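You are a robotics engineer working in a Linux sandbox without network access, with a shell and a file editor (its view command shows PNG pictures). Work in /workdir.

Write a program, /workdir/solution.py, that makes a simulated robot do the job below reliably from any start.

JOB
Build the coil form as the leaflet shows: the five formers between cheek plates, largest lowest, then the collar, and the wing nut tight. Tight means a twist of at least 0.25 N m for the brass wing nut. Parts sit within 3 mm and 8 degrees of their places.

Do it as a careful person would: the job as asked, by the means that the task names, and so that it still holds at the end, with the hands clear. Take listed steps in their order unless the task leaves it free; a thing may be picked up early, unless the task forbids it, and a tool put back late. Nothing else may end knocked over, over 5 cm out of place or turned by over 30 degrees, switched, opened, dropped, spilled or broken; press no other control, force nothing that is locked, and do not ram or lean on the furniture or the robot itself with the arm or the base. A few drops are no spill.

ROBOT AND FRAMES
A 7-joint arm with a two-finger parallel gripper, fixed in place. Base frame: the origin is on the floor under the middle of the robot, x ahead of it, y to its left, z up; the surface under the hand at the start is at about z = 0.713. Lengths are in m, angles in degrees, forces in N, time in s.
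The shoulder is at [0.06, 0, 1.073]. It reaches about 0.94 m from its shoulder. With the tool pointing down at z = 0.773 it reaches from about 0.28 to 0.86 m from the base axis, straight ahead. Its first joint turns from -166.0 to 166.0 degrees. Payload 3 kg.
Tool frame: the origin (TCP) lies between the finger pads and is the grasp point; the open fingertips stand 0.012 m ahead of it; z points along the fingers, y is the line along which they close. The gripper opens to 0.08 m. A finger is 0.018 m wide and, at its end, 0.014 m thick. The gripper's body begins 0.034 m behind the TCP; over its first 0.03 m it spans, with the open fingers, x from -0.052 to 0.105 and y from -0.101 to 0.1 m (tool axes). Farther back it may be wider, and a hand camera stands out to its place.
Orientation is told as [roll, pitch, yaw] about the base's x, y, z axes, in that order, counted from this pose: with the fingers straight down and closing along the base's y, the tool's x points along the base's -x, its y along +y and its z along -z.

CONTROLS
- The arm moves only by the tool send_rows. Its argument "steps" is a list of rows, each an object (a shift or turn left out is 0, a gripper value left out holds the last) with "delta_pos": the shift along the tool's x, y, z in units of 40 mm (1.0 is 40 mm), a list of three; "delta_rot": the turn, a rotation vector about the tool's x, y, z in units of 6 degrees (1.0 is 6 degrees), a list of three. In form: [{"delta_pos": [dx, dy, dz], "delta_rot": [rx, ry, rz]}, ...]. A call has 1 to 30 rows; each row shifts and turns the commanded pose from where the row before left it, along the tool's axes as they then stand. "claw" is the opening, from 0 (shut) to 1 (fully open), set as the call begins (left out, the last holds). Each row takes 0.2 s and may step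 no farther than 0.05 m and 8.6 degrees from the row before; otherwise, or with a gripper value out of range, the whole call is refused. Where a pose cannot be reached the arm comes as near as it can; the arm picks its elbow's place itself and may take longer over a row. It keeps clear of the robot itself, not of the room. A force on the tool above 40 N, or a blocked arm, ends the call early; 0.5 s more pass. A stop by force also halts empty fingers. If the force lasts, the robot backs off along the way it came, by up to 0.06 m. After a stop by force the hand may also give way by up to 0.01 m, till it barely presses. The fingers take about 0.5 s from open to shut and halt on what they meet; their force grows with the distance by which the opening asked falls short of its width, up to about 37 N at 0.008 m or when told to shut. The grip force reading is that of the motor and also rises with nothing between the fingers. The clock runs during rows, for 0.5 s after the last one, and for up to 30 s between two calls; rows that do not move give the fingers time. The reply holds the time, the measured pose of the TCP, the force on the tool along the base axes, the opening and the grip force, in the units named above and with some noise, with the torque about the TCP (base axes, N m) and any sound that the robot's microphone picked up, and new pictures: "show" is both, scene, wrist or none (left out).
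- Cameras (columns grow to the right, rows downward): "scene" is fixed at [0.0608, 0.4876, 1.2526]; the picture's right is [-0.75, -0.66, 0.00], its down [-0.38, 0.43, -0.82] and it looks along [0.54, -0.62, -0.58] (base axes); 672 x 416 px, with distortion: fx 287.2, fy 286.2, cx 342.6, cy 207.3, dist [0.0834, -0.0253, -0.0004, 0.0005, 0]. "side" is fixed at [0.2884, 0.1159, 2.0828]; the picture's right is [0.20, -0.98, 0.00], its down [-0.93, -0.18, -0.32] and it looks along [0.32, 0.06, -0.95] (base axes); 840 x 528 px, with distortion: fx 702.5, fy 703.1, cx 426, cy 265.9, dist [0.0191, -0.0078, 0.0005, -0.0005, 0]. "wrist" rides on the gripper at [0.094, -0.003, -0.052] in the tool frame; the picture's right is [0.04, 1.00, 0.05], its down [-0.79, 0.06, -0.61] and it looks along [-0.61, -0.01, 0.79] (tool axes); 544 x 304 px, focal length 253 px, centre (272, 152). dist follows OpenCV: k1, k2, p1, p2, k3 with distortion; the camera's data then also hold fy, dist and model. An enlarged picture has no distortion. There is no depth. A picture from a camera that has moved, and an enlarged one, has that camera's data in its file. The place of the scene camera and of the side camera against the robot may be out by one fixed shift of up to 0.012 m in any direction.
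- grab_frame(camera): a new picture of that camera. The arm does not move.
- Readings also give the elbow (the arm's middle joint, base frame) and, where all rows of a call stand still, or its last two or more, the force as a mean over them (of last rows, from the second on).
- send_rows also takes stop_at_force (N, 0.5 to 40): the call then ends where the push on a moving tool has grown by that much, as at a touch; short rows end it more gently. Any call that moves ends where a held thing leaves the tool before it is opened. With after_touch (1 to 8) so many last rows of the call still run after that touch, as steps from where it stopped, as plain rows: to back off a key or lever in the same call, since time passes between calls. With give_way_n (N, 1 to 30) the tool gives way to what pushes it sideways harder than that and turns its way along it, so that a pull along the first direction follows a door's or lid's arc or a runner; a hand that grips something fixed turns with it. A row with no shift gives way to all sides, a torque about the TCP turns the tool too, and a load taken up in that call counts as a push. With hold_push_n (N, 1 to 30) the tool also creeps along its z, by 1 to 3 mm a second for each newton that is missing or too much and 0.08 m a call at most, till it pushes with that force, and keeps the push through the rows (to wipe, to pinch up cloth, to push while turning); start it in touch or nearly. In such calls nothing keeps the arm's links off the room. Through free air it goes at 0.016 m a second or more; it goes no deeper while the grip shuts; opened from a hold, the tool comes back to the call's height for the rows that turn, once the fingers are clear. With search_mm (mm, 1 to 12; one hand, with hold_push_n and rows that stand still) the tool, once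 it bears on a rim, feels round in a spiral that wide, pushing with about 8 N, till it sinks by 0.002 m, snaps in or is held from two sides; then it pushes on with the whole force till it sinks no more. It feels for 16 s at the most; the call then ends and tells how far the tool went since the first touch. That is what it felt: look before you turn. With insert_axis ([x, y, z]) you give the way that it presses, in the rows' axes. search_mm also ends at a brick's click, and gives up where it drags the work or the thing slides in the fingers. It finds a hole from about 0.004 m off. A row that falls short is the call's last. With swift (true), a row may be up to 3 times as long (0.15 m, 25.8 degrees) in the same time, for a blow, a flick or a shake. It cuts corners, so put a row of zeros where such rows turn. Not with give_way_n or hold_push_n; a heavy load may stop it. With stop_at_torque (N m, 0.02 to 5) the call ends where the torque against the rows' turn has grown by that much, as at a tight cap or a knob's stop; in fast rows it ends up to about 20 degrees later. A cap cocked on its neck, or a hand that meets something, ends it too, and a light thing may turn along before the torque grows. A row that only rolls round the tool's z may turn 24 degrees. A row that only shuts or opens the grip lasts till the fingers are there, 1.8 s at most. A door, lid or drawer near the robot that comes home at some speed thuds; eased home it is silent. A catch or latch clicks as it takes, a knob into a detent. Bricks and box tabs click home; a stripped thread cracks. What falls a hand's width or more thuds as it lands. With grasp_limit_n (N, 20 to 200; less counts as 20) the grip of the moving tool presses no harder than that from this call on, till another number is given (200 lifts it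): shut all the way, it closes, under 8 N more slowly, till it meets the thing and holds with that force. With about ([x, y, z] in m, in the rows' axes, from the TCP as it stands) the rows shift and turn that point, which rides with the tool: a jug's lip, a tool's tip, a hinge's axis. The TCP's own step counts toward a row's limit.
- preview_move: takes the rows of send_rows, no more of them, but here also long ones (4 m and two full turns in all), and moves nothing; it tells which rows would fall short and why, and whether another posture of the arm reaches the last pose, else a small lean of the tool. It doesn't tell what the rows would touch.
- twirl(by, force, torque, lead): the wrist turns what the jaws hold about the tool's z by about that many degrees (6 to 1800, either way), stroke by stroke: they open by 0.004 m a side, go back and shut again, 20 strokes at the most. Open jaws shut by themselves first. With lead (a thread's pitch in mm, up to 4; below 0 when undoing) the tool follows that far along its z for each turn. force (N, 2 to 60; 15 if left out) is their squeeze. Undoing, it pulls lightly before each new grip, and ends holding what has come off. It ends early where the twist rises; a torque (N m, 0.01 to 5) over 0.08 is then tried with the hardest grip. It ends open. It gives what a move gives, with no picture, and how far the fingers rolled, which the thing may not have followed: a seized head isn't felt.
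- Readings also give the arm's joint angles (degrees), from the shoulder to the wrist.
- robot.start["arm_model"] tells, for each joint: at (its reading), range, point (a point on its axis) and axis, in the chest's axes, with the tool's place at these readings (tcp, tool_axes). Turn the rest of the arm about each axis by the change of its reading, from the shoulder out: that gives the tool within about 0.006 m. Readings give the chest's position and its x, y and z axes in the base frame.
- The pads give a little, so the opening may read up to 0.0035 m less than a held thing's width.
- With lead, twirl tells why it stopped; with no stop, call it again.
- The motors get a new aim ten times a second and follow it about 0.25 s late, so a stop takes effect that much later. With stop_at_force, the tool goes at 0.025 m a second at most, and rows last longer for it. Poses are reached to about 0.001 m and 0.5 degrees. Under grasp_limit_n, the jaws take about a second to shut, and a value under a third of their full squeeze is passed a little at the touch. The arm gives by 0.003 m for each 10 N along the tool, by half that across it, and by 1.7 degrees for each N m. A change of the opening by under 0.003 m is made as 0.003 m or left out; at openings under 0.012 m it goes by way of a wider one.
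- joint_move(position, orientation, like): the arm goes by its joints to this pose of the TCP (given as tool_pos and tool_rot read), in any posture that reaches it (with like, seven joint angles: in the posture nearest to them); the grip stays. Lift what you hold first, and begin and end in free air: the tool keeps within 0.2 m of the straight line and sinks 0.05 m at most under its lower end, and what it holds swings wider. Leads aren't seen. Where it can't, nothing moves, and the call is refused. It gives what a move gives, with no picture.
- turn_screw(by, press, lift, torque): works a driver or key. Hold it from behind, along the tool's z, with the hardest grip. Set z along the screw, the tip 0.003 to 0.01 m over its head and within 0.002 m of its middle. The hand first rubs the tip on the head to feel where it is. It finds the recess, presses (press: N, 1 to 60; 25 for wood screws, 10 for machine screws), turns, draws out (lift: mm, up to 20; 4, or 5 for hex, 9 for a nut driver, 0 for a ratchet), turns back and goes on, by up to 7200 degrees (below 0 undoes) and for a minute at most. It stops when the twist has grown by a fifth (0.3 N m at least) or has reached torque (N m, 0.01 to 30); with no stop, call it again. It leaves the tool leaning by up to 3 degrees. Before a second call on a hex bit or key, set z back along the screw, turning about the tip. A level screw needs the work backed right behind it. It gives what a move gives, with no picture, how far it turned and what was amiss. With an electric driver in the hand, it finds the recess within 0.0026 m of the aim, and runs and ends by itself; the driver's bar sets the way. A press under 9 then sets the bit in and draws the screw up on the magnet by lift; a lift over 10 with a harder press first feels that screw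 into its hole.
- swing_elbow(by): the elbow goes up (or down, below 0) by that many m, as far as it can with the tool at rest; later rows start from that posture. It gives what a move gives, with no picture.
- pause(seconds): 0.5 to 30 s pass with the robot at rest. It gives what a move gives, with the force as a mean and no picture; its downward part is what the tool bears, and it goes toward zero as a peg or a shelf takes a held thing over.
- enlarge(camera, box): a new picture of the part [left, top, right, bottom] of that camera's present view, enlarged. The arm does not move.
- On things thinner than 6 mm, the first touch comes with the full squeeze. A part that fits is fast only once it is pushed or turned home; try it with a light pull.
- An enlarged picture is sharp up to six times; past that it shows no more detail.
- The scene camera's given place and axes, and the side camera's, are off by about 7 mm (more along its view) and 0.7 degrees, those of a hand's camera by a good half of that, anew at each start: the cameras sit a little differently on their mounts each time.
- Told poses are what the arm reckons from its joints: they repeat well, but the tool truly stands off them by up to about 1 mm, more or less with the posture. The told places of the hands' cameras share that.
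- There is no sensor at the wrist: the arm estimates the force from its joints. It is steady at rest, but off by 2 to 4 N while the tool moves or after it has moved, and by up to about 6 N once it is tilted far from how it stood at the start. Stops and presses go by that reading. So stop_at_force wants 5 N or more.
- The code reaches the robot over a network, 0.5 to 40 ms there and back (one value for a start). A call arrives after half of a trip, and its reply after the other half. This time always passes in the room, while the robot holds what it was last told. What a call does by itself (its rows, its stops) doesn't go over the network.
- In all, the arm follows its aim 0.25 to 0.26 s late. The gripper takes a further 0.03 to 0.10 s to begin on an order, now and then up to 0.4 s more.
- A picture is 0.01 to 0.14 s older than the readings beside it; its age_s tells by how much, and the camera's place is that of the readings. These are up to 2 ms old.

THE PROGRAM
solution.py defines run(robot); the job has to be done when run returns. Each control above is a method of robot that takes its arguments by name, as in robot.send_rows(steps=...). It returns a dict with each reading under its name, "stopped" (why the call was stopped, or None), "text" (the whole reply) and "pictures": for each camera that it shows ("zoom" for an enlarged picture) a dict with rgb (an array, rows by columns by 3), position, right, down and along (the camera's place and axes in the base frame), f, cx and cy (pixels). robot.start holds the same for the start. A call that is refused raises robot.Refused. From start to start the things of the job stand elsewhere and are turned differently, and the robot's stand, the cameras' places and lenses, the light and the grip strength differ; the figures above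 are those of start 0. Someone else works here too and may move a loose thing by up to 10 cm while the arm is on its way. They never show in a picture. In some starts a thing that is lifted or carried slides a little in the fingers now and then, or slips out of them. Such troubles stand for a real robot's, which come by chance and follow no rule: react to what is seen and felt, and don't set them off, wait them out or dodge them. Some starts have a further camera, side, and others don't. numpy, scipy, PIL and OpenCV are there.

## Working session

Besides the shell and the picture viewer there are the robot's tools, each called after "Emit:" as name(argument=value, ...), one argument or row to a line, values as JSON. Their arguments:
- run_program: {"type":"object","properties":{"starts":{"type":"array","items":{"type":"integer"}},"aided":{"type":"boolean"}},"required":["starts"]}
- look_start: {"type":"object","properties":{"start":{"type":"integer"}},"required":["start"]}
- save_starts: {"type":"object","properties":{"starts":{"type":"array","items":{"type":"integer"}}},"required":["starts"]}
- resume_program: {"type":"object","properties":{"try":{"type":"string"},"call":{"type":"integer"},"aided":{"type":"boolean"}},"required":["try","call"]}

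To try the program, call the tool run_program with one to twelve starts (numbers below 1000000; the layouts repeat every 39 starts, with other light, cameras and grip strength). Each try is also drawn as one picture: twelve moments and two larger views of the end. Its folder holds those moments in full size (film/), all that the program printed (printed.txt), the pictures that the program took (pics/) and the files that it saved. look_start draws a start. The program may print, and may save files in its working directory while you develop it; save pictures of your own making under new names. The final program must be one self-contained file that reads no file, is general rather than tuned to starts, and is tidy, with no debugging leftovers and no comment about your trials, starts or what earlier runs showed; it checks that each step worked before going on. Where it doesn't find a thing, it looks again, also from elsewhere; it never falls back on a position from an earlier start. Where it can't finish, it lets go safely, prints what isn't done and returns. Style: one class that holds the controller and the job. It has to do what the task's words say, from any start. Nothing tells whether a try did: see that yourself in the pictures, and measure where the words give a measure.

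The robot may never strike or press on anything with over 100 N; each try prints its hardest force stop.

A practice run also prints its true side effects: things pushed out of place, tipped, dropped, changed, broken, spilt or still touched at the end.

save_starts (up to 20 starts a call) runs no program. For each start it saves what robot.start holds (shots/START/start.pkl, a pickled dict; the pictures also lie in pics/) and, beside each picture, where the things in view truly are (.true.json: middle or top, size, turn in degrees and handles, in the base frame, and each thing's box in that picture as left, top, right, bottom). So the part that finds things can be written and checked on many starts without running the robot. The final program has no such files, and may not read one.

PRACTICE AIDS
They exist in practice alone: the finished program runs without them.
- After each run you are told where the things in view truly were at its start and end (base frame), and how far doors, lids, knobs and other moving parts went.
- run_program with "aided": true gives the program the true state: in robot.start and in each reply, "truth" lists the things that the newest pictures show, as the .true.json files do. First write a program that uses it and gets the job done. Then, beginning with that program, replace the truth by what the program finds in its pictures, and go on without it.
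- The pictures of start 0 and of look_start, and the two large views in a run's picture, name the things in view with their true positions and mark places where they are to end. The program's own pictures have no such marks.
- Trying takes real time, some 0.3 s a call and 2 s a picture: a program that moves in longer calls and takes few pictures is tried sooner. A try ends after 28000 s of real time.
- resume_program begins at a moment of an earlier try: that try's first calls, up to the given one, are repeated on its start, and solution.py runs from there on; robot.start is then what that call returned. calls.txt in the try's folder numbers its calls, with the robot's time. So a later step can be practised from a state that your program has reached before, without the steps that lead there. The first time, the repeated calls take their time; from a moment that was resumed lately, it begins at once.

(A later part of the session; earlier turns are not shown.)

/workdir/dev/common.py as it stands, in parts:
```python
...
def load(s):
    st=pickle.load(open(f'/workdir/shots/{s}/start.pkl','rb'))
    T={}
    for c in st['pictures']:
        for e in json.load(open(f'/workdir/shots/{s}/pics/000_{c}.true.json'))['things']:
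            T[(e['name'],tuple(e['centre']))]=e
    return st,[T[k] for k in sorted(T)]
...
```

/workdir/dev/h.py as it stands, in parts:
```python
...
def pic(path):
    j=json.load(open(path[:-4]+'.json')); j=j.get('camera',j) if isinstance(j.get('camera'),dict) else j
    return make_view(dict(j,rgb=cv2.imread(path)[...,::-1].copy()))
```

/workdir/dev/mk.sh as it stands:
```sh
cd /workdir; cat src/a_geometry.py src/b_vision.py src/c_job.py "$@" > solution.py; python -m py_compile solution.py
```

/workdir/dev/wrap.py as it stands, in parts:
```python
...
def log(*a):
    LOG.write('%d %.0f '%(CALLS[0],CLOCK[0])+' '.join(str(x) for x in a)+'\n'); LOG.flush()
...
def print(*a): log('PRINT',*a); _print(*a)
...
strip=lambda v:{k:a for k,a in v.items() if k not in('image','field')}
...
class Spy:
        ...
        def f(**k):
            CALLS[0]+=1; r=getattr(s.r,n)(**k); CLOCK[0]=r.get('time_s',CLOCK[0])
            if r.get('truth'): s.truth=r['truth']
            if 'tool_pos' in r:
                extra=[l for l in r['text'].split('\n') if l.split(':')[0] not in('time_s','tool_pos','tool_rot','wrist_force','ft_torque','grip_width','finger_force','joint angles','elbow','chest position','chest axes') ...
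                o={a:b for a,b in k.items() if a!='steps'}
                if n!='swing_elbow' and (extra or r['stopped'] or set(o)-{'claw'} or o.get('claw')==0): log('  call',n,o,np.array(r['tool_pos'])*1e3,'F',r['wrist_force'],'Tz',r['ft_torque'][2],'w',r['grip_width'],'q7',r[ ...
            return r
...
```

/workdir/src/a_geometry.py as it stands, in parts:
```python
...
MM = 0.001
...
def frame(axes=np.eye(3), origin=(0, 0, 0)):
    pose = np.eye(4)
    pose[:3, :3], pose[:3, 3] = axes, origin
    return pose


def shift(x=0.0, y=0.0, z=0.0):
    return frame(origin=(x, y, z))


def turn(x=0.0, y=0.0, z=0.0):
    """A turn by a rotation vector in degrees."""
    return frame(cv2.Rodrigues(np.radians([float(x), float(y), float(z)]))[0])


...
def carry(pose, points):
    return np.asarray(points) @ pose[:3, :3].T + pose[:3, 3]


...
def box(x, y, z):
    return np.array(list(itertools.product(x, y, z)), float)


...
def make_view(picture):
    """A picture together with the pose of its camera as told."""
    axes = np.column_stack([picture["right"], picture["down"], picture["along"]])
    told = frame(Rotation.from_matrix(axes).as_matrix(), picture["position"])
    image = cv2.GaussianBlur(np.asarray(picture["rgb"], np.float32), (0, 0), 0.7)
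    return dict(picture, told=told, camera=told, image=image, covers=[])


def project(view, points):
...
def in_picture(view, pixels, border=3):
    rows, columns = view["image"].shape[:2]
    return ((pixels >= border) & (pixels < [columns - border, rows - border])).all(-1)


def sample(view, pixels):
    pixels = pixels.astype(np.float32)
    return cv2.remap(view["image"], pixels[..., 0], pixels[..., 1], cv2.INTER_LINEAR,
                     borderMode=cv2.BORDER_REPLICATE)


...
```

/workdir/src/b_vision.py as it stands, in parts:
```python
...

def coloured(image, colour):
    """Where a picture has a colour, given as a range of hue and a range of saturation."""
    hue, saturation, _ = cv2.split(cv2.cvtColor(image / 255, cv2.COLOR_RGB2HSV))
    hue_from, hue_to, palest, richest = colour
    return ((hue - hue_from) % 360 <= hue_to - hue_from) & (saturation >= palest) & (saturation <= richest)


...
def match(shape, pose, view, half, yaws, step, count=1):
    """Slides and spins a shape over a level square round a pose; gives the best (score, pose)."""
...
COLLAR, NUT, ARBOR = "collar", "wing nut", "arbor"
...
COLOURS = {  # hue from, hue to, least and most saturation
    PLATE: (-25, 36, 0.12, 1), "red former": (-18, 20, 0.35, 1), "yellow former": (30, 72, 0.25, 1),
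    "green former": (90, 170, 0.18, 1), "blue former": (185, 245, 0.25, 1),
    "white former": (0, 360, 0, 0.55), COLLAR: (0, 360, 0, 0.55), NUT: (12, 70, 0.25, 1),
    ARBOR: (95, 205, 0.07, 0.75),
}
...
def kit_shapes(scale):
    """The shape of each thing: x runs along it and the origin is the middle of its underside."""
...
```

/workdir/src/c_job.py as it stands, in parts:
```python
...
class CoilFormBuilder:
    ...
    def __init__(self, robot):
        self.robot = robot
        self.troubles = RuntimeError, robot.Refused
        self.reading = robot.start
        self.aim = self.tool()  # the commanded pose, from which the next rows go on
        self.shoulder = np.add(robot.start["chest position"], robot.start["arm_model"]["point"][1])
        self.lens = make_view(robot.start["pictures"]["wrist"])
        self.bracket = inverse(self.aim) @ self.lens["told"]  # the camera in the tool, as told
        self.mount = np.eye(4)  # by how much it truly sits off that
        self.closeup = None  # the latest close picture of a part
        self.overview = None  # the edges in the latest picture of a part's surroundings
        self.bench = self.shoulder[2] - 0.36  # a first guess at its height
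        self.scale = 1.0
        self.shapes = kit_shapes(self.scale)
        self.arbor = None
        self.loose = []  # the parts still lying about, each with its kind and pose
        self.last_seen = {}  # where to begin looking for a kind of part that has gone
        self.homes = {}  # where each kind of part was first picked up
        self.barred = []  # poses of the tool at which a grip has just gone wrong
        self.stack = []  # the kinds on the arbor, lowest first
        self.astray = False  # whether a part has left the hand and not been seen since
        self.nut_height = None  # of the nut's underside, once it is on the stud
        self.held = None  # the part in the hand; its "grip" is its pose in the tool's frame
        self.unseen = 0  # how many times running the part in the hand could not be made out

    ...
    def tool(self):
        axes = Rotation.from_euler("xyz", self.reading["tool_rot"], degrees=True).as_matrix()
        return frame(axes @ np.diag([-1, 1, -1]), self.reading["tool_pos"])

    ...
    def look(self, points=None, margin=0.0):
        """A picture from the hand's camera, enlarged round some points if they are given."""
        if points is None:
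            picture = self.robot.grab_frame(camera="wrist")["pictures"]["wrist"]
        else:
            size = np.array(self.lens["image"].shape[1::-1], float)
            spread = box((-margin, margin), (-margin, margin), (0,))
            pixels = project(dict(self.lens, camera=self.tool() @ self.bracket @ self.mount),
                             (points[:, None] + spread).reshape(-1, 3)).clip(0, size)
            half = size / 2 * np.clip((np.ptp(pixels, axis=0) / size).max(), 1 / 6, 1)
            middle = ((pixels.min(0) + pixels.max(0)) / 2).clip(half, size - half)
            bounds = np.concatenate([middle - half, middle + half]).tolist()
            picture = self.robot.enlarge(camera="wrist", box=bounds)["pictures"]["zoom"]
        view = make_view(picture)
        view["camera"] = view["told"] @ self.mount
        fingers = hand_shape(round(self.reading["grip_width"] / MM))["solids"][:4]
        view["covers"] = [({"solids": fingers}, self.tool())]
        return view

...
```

View /tmp/m1.png

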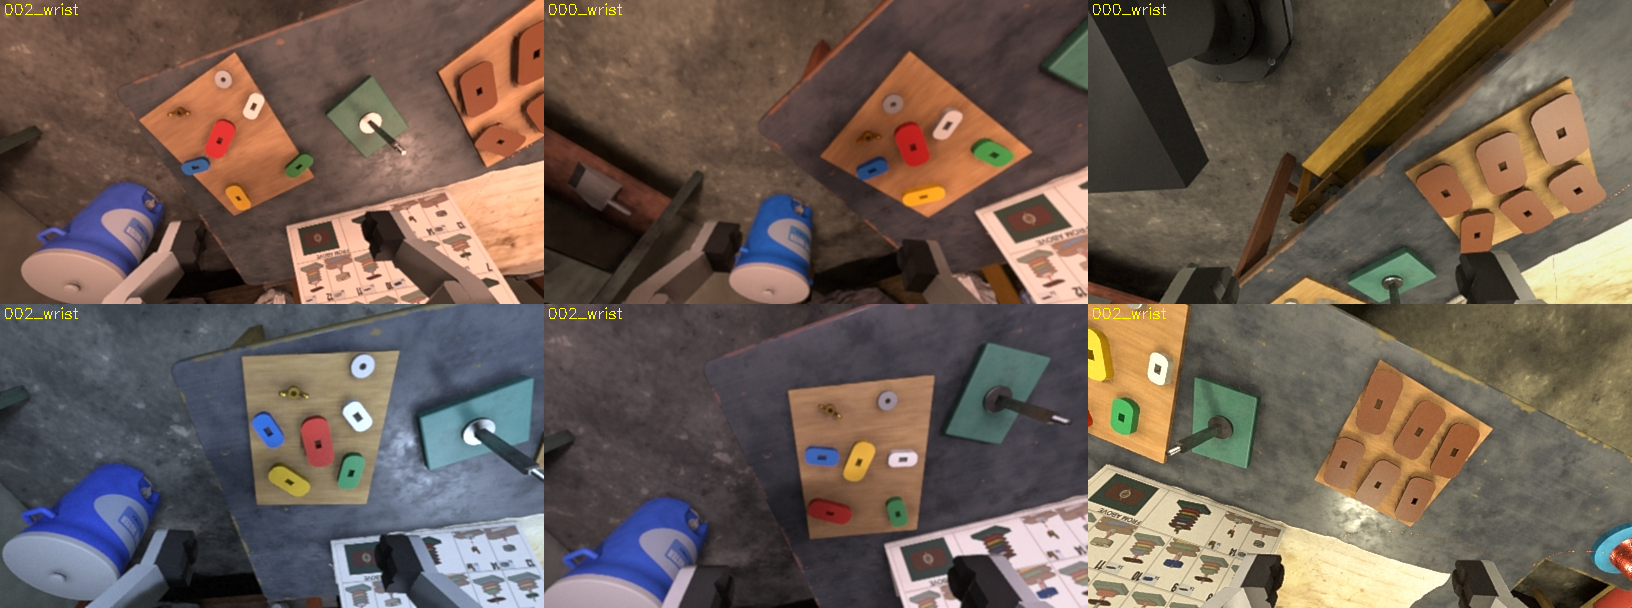

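```bash
cd /workdir && cat > dev/wb.py <<'E'
exec(open('/workdir/dev/h.py').read())
def tool_of(s): return frame(Rotation.from_euler("xyz", s["tool_rot"], degrees=True).as_matrix()@np.diag([-1,1,-1]),s['tool_pos'])
def chroma(px):
    px=px.reshape(-1,3)+1; c=np.median(px/px.mean(1,keepdims=True),0); return c
def fingers(v,tool,w):
    pts=[(10.5,side*(w/2+y),z) for side in(1,-1) for z,ys in((-14,(11,16)),(-18,(12,18)),(-22,(13,20))) for y in np.linspace(*ys,4)]
    px=project(v,carry(tool,np.array(pts)*MM)); px=px[in_picture(v,px,1)]
    return chroma(sample(v,px[None])) if len(px)>3 else None
D=[];nof=0
for d in sorted(glob.glob('/workdir/shots/*/start.pkl')):
    n=int(d.split('/')[-2]); s=pickle.load(open(d,'rb')); v=make_view(s['pictures']['wrist']); tool=tool_of(s)
    g=chroma(v['image']); f=fingers(v,tool,80); nof+=f is None
    for t in json.load(open(d[:-9]+'pics/000_wrist.true.json'))['things']:
        nm=t['name']; kind=ARBOR if 'arbor' in nm else PLATE if 'plate' in nm else COLLAR if 'collar' in nm else nm.split()[0]+' former' if 'coil former' in nm else None
        if not kind: continue
        L=max(t['size'][:2]); z=t['foot_top_z'][1] if kind!=ARBOR else t['foot_top_z'][0]+.0216
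        pose=shift(*t['centre'][:2],z)@turn(z=t['yaw']+90)
        pts=box(np.array([-.36,-.32,-.28,.28,.32,.36])*L,np.array([-.1,0,.1])*L,(0,))
        px=project(v,carry(pose,pts))
        if not in_picture(v,px).all() or px[:,1].max()>project(v,tool[:3,3])[1]-70: continue
        D.append((n,kind,np.median(sample(v,px[None])[0],0),g,f))
pickle.dump(D,open('/tmp/wb.pkl','wb')); print('no fingers',nof)
def hs(c):
    h,s,_=cv2.cvtColor(np.float32(c)[None,None]/255,cv2.COLOR_RGB2HSV)[0,0]; return h,s
for kind in COLOURS:
    if kind==NUT: continue
    mid=np.mean(COLOURS[kind][:2]); print(kind,COLOURS[kind])
    for nm,fn in(('raw',lambda c,g,f:c),('med',lambda c,g,f:c/g),('fin',lambda c,g,f:c/f)):
        a=np.array([hs(fn(*d[2:])) for d in D if d[1]==kind and (nm!='fin' or d[4] is not None)]); h=(a[:,0]-mid+180)%360+mid-180
        print('   ',nm,len(a),'hue',np.percentile(h,[0,2,50,98,100]).round(),'sd %.1f'%h.std(),'sat',np.percentile(a[:,1]*100,[0,2,50,98,100]).round())
E
python dev/wb.py
```

```text
no fingers 68
cheek plate (-25, 36, 0.12, 1)
    raw 539 hue [-0.  9. 19. 27. 33.] sd 4.5 sat [10. 24. 50. 71. 78.]
    med 539 hue [-3.  5. 18. 25. 27.] sd 4.8 sat [13. 20. 44. 66. 75.]
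    fin 394 hue [-10.   1.  17.  24.  26.] sd 5.3 sat [11. 22. 45. 67. 72.]
red former (-18, 20, 0.35, 1)
    raw 82 hue [-4. -2.  5. 12. 13.] sd 3.8 sat [54. 64. 77. 86. 87.]
    med 82 hue [-6. -5.  4. 11. 12.] sd 4.3 sat [53. 62. 73. 85. 85.]
    fin 55 hue [-5. -5.  5. 11. 12.] sd 4.0 sat [56. 64. 75. 85. 86.]
yellow former (30, 72, 0.25, 1)
    raw 72 hue [36. 38. 46. 58. 60.] sd 4.6 sat [49. 50. 76. 89. 93.]
    med 72 hue [43. 44. 48. 60. 60.] sd 3.9 sat [42. 46. 73. 89. 91.]
    fin 51 hue [41. 42. 47. 57. 58.] sd 3.7 sat [50. 52. 75. 87. 89.]
green former (90, 170, 0.18, 1)
    raw 97 hue [109. 119. 132. 150. 151.] sd 7.7 sat [29. 34. 51. 60. 62.]
    med 97 hue [125. 130. 139. 150. 153.] sd 4.8 sat [31. 34. 52. 61. 62.]
    fin 65 hue [124. 128. 137. 147. 147.] sd 5.0 sat [29. 32. 51. 61. 61.]
blue former (185, 245, 0.25, 1)
    raw 93 hue [207. 210. 217. 222. 223.] sd 2.9 sat [56. 57. 68. 76. 77.]
    med 93 hue [213. 214. 218. 222. 224.] sd 2.1 sat [61. 64. 71. 77. 79.]
    fin 62 hue [211. 213. 218. 221. 222.] sd 2.1 sat [59. 63. 69. 76. 77.]
white former (0, 360, 0, 0.55)
    raw 142 hue [  0.   4.  48. 356. 360.] sd 110.1 sat [ 0.  0.  8. 24. 46.]
    med 142 hue [  3.  26. 220. 329. 353.] sd 65.9 sat [ 0.  1.  4. 16. 34.]
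    fin 100 hue [  8.  13. 217. 354. 357.] sd 114.6 sat [ 1.  1.  4. 13. 16.]
collar (0, 360, 0, 0.55)
    raw 157 hue [  1.   6.  40. 354. 360.] sd 112.6 sat [ 1.  1. 10. 43. 51.]
    med 157 hue [  6.  14. 220. 332. 352.] sd 90.3 sat [ 1.  1.  6. 32. 41.]
    fin 113 hue [  1.   5. 214. 348. 357.] sd 118.7 sat [ 0.  1.  4. 37. 43.]
arbor (95, 205, 0.07, 0.75)
    raw 109 hue [102. 124. 156. 173. 194.] sd 13.3 sat [12. 15. 29. 39. 40.]
    med 109 hue [146. 150. 170. 181. 186.] sd 7.2 sat [18. 20. 32. 38. 40.]
    fin 79 hue [145. 147. 165. 180. 182.] sd 8.1 sat [18. 20. 31. 38. 39.]
```

```bash
cd /workdir && cat > /tmp/t.py <<'E'
exec(open('/workdir/dev/h.py').read())
D=pickle.load(open('/tmp/wb.pkl','rb'))
def hs(c):
    h,s,_=cv2.cvtColor(np.float32(c)[None,None]/255,cv2.COLOR_RGB2HSV)[0,0]; return h,s
for kind in (PLATE,'yellow former','green former',ARBOR,COLLAR):
    mid=np.mean(COLOURS[kind][:2]); print(kind,COLOURS[kind])
    for pw in(.5,.75,1):
        a=np.array([hs(d[2]/d[3]**pw) for d in D if d[1]==kind]); h=(a[:,0]-mid+180)%360+mid-180
        print('   ',pw,len(a),'hue',np.percentile(h,[0,2,50,98,100]).round(),'sd %.1f'%h.std(),'sat',np.percentile(a[:,1]*100,[0,2,50,98,100]).round())
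G={d[0]:(d[3],d[4]) for d in D}
a=np.array([[np.log(g[0]/g[2]),np.log(f[0]/f[2])] for g,f in G.values() if f is not None]); print('median vs finger',np.percentile(a[:,0]-a[:,1],[0,2,50,98,100])*100)
print([ (d[0],np.round(hs(d[2]),2)) for d in D if d[1]==PLATE and hs(d[2])[1]<.2])
v=pic('/workdir/runs/070_start2190/pics/002_wrist.png'); v0=pic('/workdir/runs/070_start2190/pics/000_wrist.png')
px=v0['image'].reshape(-1,3)+1; g=np.median(px/px.mean(1,keepdims=True),0); c=v['image'][98:106,350:360].mean((0,1)); print(hs(c),hs(c/g),hs(c/g**.75))
E
python /tmp/t.py; grep -n "make_view" src/*.py dev/wrap.py
```

```text
cheek plate (-25, 36, 0.12, 1)
    0.5 539 hue [ 4.  9. 19. 25. 30.] sd 4.1 sat [12. 24. 47. 69. 76.]
    0.75 539 hue [ 3.  8. 18. 25. 28.] sd 4.3 sat [14. 22. 46. 68. 76.]
    1 539 hue [-3.  5. 18. 25. 27.] sd 4.8 sat [13. 20. 44. 66. 75.]
yellow former (30, 72, 0.25, 1)
    0.5 72 hue [39. 41. 47. 58. 60.] sd 3.9 sat [46. 48. 75. 89. 92.]
    0.75 72 hue [41. 42. 48. 58. 60.] sd 3.8 sat [44. 47. 74. 89. 92.]
    1 72 hue [43. 44. 48. 60. 60.] sd 3.9 sat [42. 46. 73. 89. 91.]
green former (90, 170, 0.18, 1)
    0.5 97 hue [123. 127. 136. 148. 151.] sd 5.4 sat [30. 34. 51. 60. 62.]
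    0.75 97 hue [125. 129. 138. 148. 152.] sd 4.8 sat [30. 34. 52. 61. 62.]
    1 97 hue [125. 130. 139. 150. 153.] sd 4.8 sat [31. 34. 52. 61. 62.]
arbor (95, 205, 0.07, 0.75)
    0.5 109 hue [135. 140. 163. 174. 187.] sd 8.3 sat [17. 18. 31. 38. 39.]
    0.75 109 hue [141. 150. 166. 179. 182.] sd 7.1 sat [18. 19. 32. 38. 39.]
    1 109 hue [146. 150. 170. 181. 186.] sd 7.2 sat [18. 20. 32. 38. 40.]
collar (0, 360, 0, 0.55)
    0.5 157 hue [  1.   9. 161. 358. 359.] sd 125.3 sat [ 0.  1.  5. 37. 43.]
    0.75 157 hue [  4.  12. 218. 354. 359.] sd 108.4 sat [ 0.  1.  4. 34. 42.]
    1 157 hue [  6.  14. 220. 332. 352.] sd 90.3 sat [ 1.  1.  6. 32. 41.]
median vs finger [-26.4  -8.5   4.3  12.7  17.8]
[(2069, array([1.8, 0.1], dtype=float32)), (2069, array([359.9,   0.1], dtype=float32)), (5003, array([20.9,  0.2], dtype=float32))]
(np.float32(69.93273), np.float32(0.23127735)) (np.float32(163.34763), np.float32(0.28064612)) (np.float32(148.50352), np.float32(0.22648564))
src/a_geometry.py:173:def make_view(picture):
src/c_job.py:27:        self.lens = make_view(robot.start["pictures"]["wrist"])
src/c_job.py:178:        view = make_view(picture)
dev/wrap.py:77:    b=Dev.__new__(Dev); b.__dict__.update(pickle.load(open(path,'rb'))); b.robot=Spy(robot); b.troubles=RuntimeError,robot.Refused; b.shapes=kit_shapes(b.scale); b.lens=make_view(b.lens); B[0]=b; b.__dict__.setdefault('overview',dict(b.lens,image=0*b.lens['image'][...,0]))
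```

```bash
cd /workdir && cat > /tmp/e.py <<'E'
import sys; sys.path.insert(0,'/workdir/dev'); from ed import *
rep('b','''def coloured(image, colour):''','''def colour_cast(image):
    """A camera's tint, by channel. The room is mostly grey, but a little of the tint is its own."""
    pixels = image.reshape(-1, 3) + 1
    return np.median(pixels / pixels.mean(1, keepdims=True), 0) ** 0.75


def coloured(image, colour):''')
rep('c','''        self.bracket = inverse''','''        self.tint = colour_cast(self.lens["image"])
        self.bracket = inverse''')
rep('c','''        view["camera"] = view["told"] @ self.mount
''','''        view["camera"], view["image"] = view["told"] @ self.mount, view["image"] / self.tint
''')
rep('b','PLATE: (-25, 36, 0.12, 1)','PLATE: (-25, 36, 0.09, 1)')
rep('b','"green former": (90, 170, 0.18, 1), "blue former": (185, 245, 0.25, 1)','"green former": (95, 170, 0.18, 1), "blue former": (190, 245, 0.3, 1)')
rep('b','ARBOR: (95, 205, 0.07, 0.75)','ARBOR: (100, 205, 0.07, 0.75)')
E
python /tmp/e.py; cat > /tmp/t.py <<'E'
exec(open('/workdir/dev/h.py').read())
out=[]
for d in sorted(glob.glob('/workdir/shots/*/start.pkl'))[int(sys.argv[1])::2]:
    n=int(d.split('/')[-2]); s=pickle.load(open(d,'rb')); v=make_view(s['pictures']['wrist']); raw=dict(v); v['image']=v['image']/colour_cast(v['image'])
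    th=json.load(open(d[:-9]+'pics/000_wrist.true.json'))['things']
    arb=[t for t in json.load(open(d[:-9]+'pics/000_scene.true.json'))['things']+th+json.load(open(d[:-9]+'pics/000_side.true.json'))['things'] if 'arbor' in t['name']][0]
    sc=round(max(arb['size'][:2])/.15,2)
    for t in th:
        nm=t['name']; kind=ARBOR if 'arbor' in nm else PLATE if 'plate' in nm else COLLAR if 'collar' in nm else nm.split()[0]+' former' if 'coil former' in nm else None
        if not kind: continue
        sh=kit_shapes(1.0 if kind==ARBOR else sc)[kind]
        pose=shift(*t['centre'][:2],t['foot_top_z'][0])@turn(z=t['yaw']+90)
        px=project(v,carry(pose,sh['corners'][sh['corners'][:,2]<.04]))
        if not in_picture(v,px).all() or px[:,1].max()>project(v,np.array(s['tool_pos']))[1]-60: continue
        hs=np.arange(-2,3)*.022 if kind==ARBOR else [0]
        out.append((kind,n,*[max(match(sh,shift(z=z)@pose,w,.06,[0] if kind==COLLAR else [-2.5,2.5],.0025 if kind==ARBOR else .0015)[0][0] for z in hs) for w in(raw,v)]))
pickle.dump(out,open('/tmp/det%s.pkl'%sys.argv[1],'wb'))
E
python /tmp/t.py 0 & python /tmp/t.py 1; wait; python - <<'E'
import pickle,numpy as np
o=pickle.load(open('/tmp/det0.pkl','rb'))+pickle.load(open('/tmp/det1.pkl','rb'))
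for k in dict.fromkeys(x[0] for x in o):
    a=[x for x in o if x[0]==k]
    print(k,len(a),'median %.2f %.2f'%tuple(np.median([x[2:] for x in a],0)),'| raw',' '.join('%d:%.2f'%(x[1],x[2]) for x in sorted(a,key=lambda x:x[2])[:4]),'| balanced',' '.join('%d:%.2f'%(x[1],x[3]) for x in sorted(a,key=lambda x:x[3])[:4]))
E
```

```text
arbor 88 median 0.61 0.62 | raw 2170:0.45 23489:0.48 2021:0.48 2187:0.49 | balanced 2170:0.45 23489:0.48 2021:0.49 2187:0.49
red former 91 median 0.82 0.82 | raw 9:0.71 2070:0.73 201:0.74 2149:0.75 | balanced 9:0.71 2070:0.72 201:0.74 2149:0.75
cheek plate 513 median 0.72 0.72 | raw 2177:0.40 2074:0.45 2148:0.46 2163:0.47 | balanced 2177:0.40 2074:0.45 2163:0.46 2148:0.47
green former 112 median 0.82 0.82 | raw 2159:0.64 2046:0.72 213:0.75 2026:0.75 | balanced 2159:0.64 2046:0.72 213:0.74 2026:0.75
blue former 105 median 0.83 0.83 | raw 2025:0.74 2159:0.76 2142:0.77 2046:0.78 | balanced 2159:0.76 2025:0.77 2142:0.78 2046:0.78
white former 149 median 0.87 0.87 | raw 2170:0.80 2010:0.81 28:0.81 2189:0.82 | balanced 2170:0.80 2010:0.81 28:0.82 9:0.82
collar 164 median 0.84 0.84 | raw 2067:0.66 2049:0.66 2055:0.67 2004:0.67 | balanced 2067:0.66 2049:0.67 2055:0.67 2177:0.69
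yellow former 85 median 0.88 0.87 | raw 2160:0.81 16:0.82 2159:0.82 212:0.83 | balanced 2160:0.81 16:0.81 2159:0.82 2001:0.83
```

```bash
cd /workdir && cat > dev/marg.py <<'E'
import re,glob,sys,collections,numpy as np
S=collections.defaultdict(list)
for f in glob.glob('/workdir/runs/%s_*/log.txt'%sys.argv[1]):
    n=f.split('start')[1].split('/')[0]
    for l in open(f):
        m=re.match(r'\d+ \d+ +fit (\d+) (\w+) (\S+) ([\d.]+) .*?(share ([\d.]+))?$',l.strip())
        if m and m[2] in('confirm','measure_grip','accept','check_arbor','regrip_nut'): S[m[2],m[3] if m[3] in('cheek','wing','collar','arbor') else 'former'].append((float(m[4]),n,m[1],float(m[6] or 9)))
for k in sorted(S):
    a=sorted(S[k]); g=[x for x in a if x[0]>.3]
    print(*k,len(a),'gone',len(a)-len(g),'med %.2f'%np.median([x[0] for x in g]),' '.join('%.2f(%s#%s)'%x[:3] for x in g[:4]),'| share',' '.join('%.2f(%s#%s)'%(x[3],x[1],x[2]) for x in sorted(a,key=lambda x:x[3])[:2]))
E
python dev/marg.py 070; sh dev/mk.sh dev/wrap.py
```

```text
accept cheek 66 gone 0 med 0.98 0.92(2038#76) 0.92(2153#116) 0.93(2009#98) 0.93(2070#80) | share 0.93(2153#13) 0.94(2038#13)
accept collar 11 gone 0 med 0.98 0.89(2070#102) 0.93(2009#104) 0.96(2001#97) 0.96(2015#110) | share 1.00(2070#102) 1.00(2009#104)
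accept former 56 gone 1 med 0.99 0.98(2070#59) 0.98(23489#83) 0.99(2001#27) 0.99(2001#41) | share 0.90(23489#55) 0.91(2168#27)
check_arbor arbor 150 gone 0 med 0.78 0.57(23489#73) 0.59(2070#77) 0.67(23489#59) 0.68(2038#87) | share 9.00(23489#73) 9.00(2070#77)
confirm cheek 198 gone 0 med 0.92 0.74(2070#29) 0.75(2070#30) 0.78(2070#76) 0.80(2070#62) | share 0.86(2038#58) 0.93(2038#72)
confirm collar 36 gone 1 med 0.94 0.84(2070#99) 0.86(2070#98) 0.86(2163#101) 0.87(2070#97) | share 1.00(2070#99) 1.00(2070#98)
confirm former 186 gone 3 med 0.98 0.91(2070#36) 0.91(2070#37) 0.92(2153#105) 0.93(2070#83) | share 0.00(2070#51) 0.00(2153#78)
confirm wing 59 gone 0 med 0.78 0.32(2163#107) 0.45(2009#107) 0.47(2168#93) 0.54(2009#84) | share 0.87(70222#108) 0.97(2070#103)
measure_grip cheek 133 gone 0 med 0.93 0.82(2009#97) 0.84(2038#46) 0.84(2038#60) 0.85(2070#64) | share 0.99(2038#47) 0.99(2038#61)
measure_grip collar 11 gone 0 med 0.89 0.85(2009#103) 0.85(2163#103) 0.85(70222#104) 0.86(2038#99) | share 1.00(2009#103) 1.00(2163#103)
measure_grip former 113 gone 0 med 0.97 0.85(2009#58) 0.86(2163#43) 0.86(2163#58) 0.87(2163#44) | share 0.93(2163#58) 0.93(2163#57)
measure_grip wing 33 gone 23 med 0.73 0.52(23489#119) 0.69(2163#113) 0.70(2009#113) 0.73(2168#105) | share 0.99(2038#105) 1.00(2007#111)
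regrip_nut wing 111 gone 0 med 0.76 0.71(2070#114) 0.71(2070#115) 0.72(2007#132) 0.72(2070#117) | share 0.99(2015#116) 1.00(2070#114)
```

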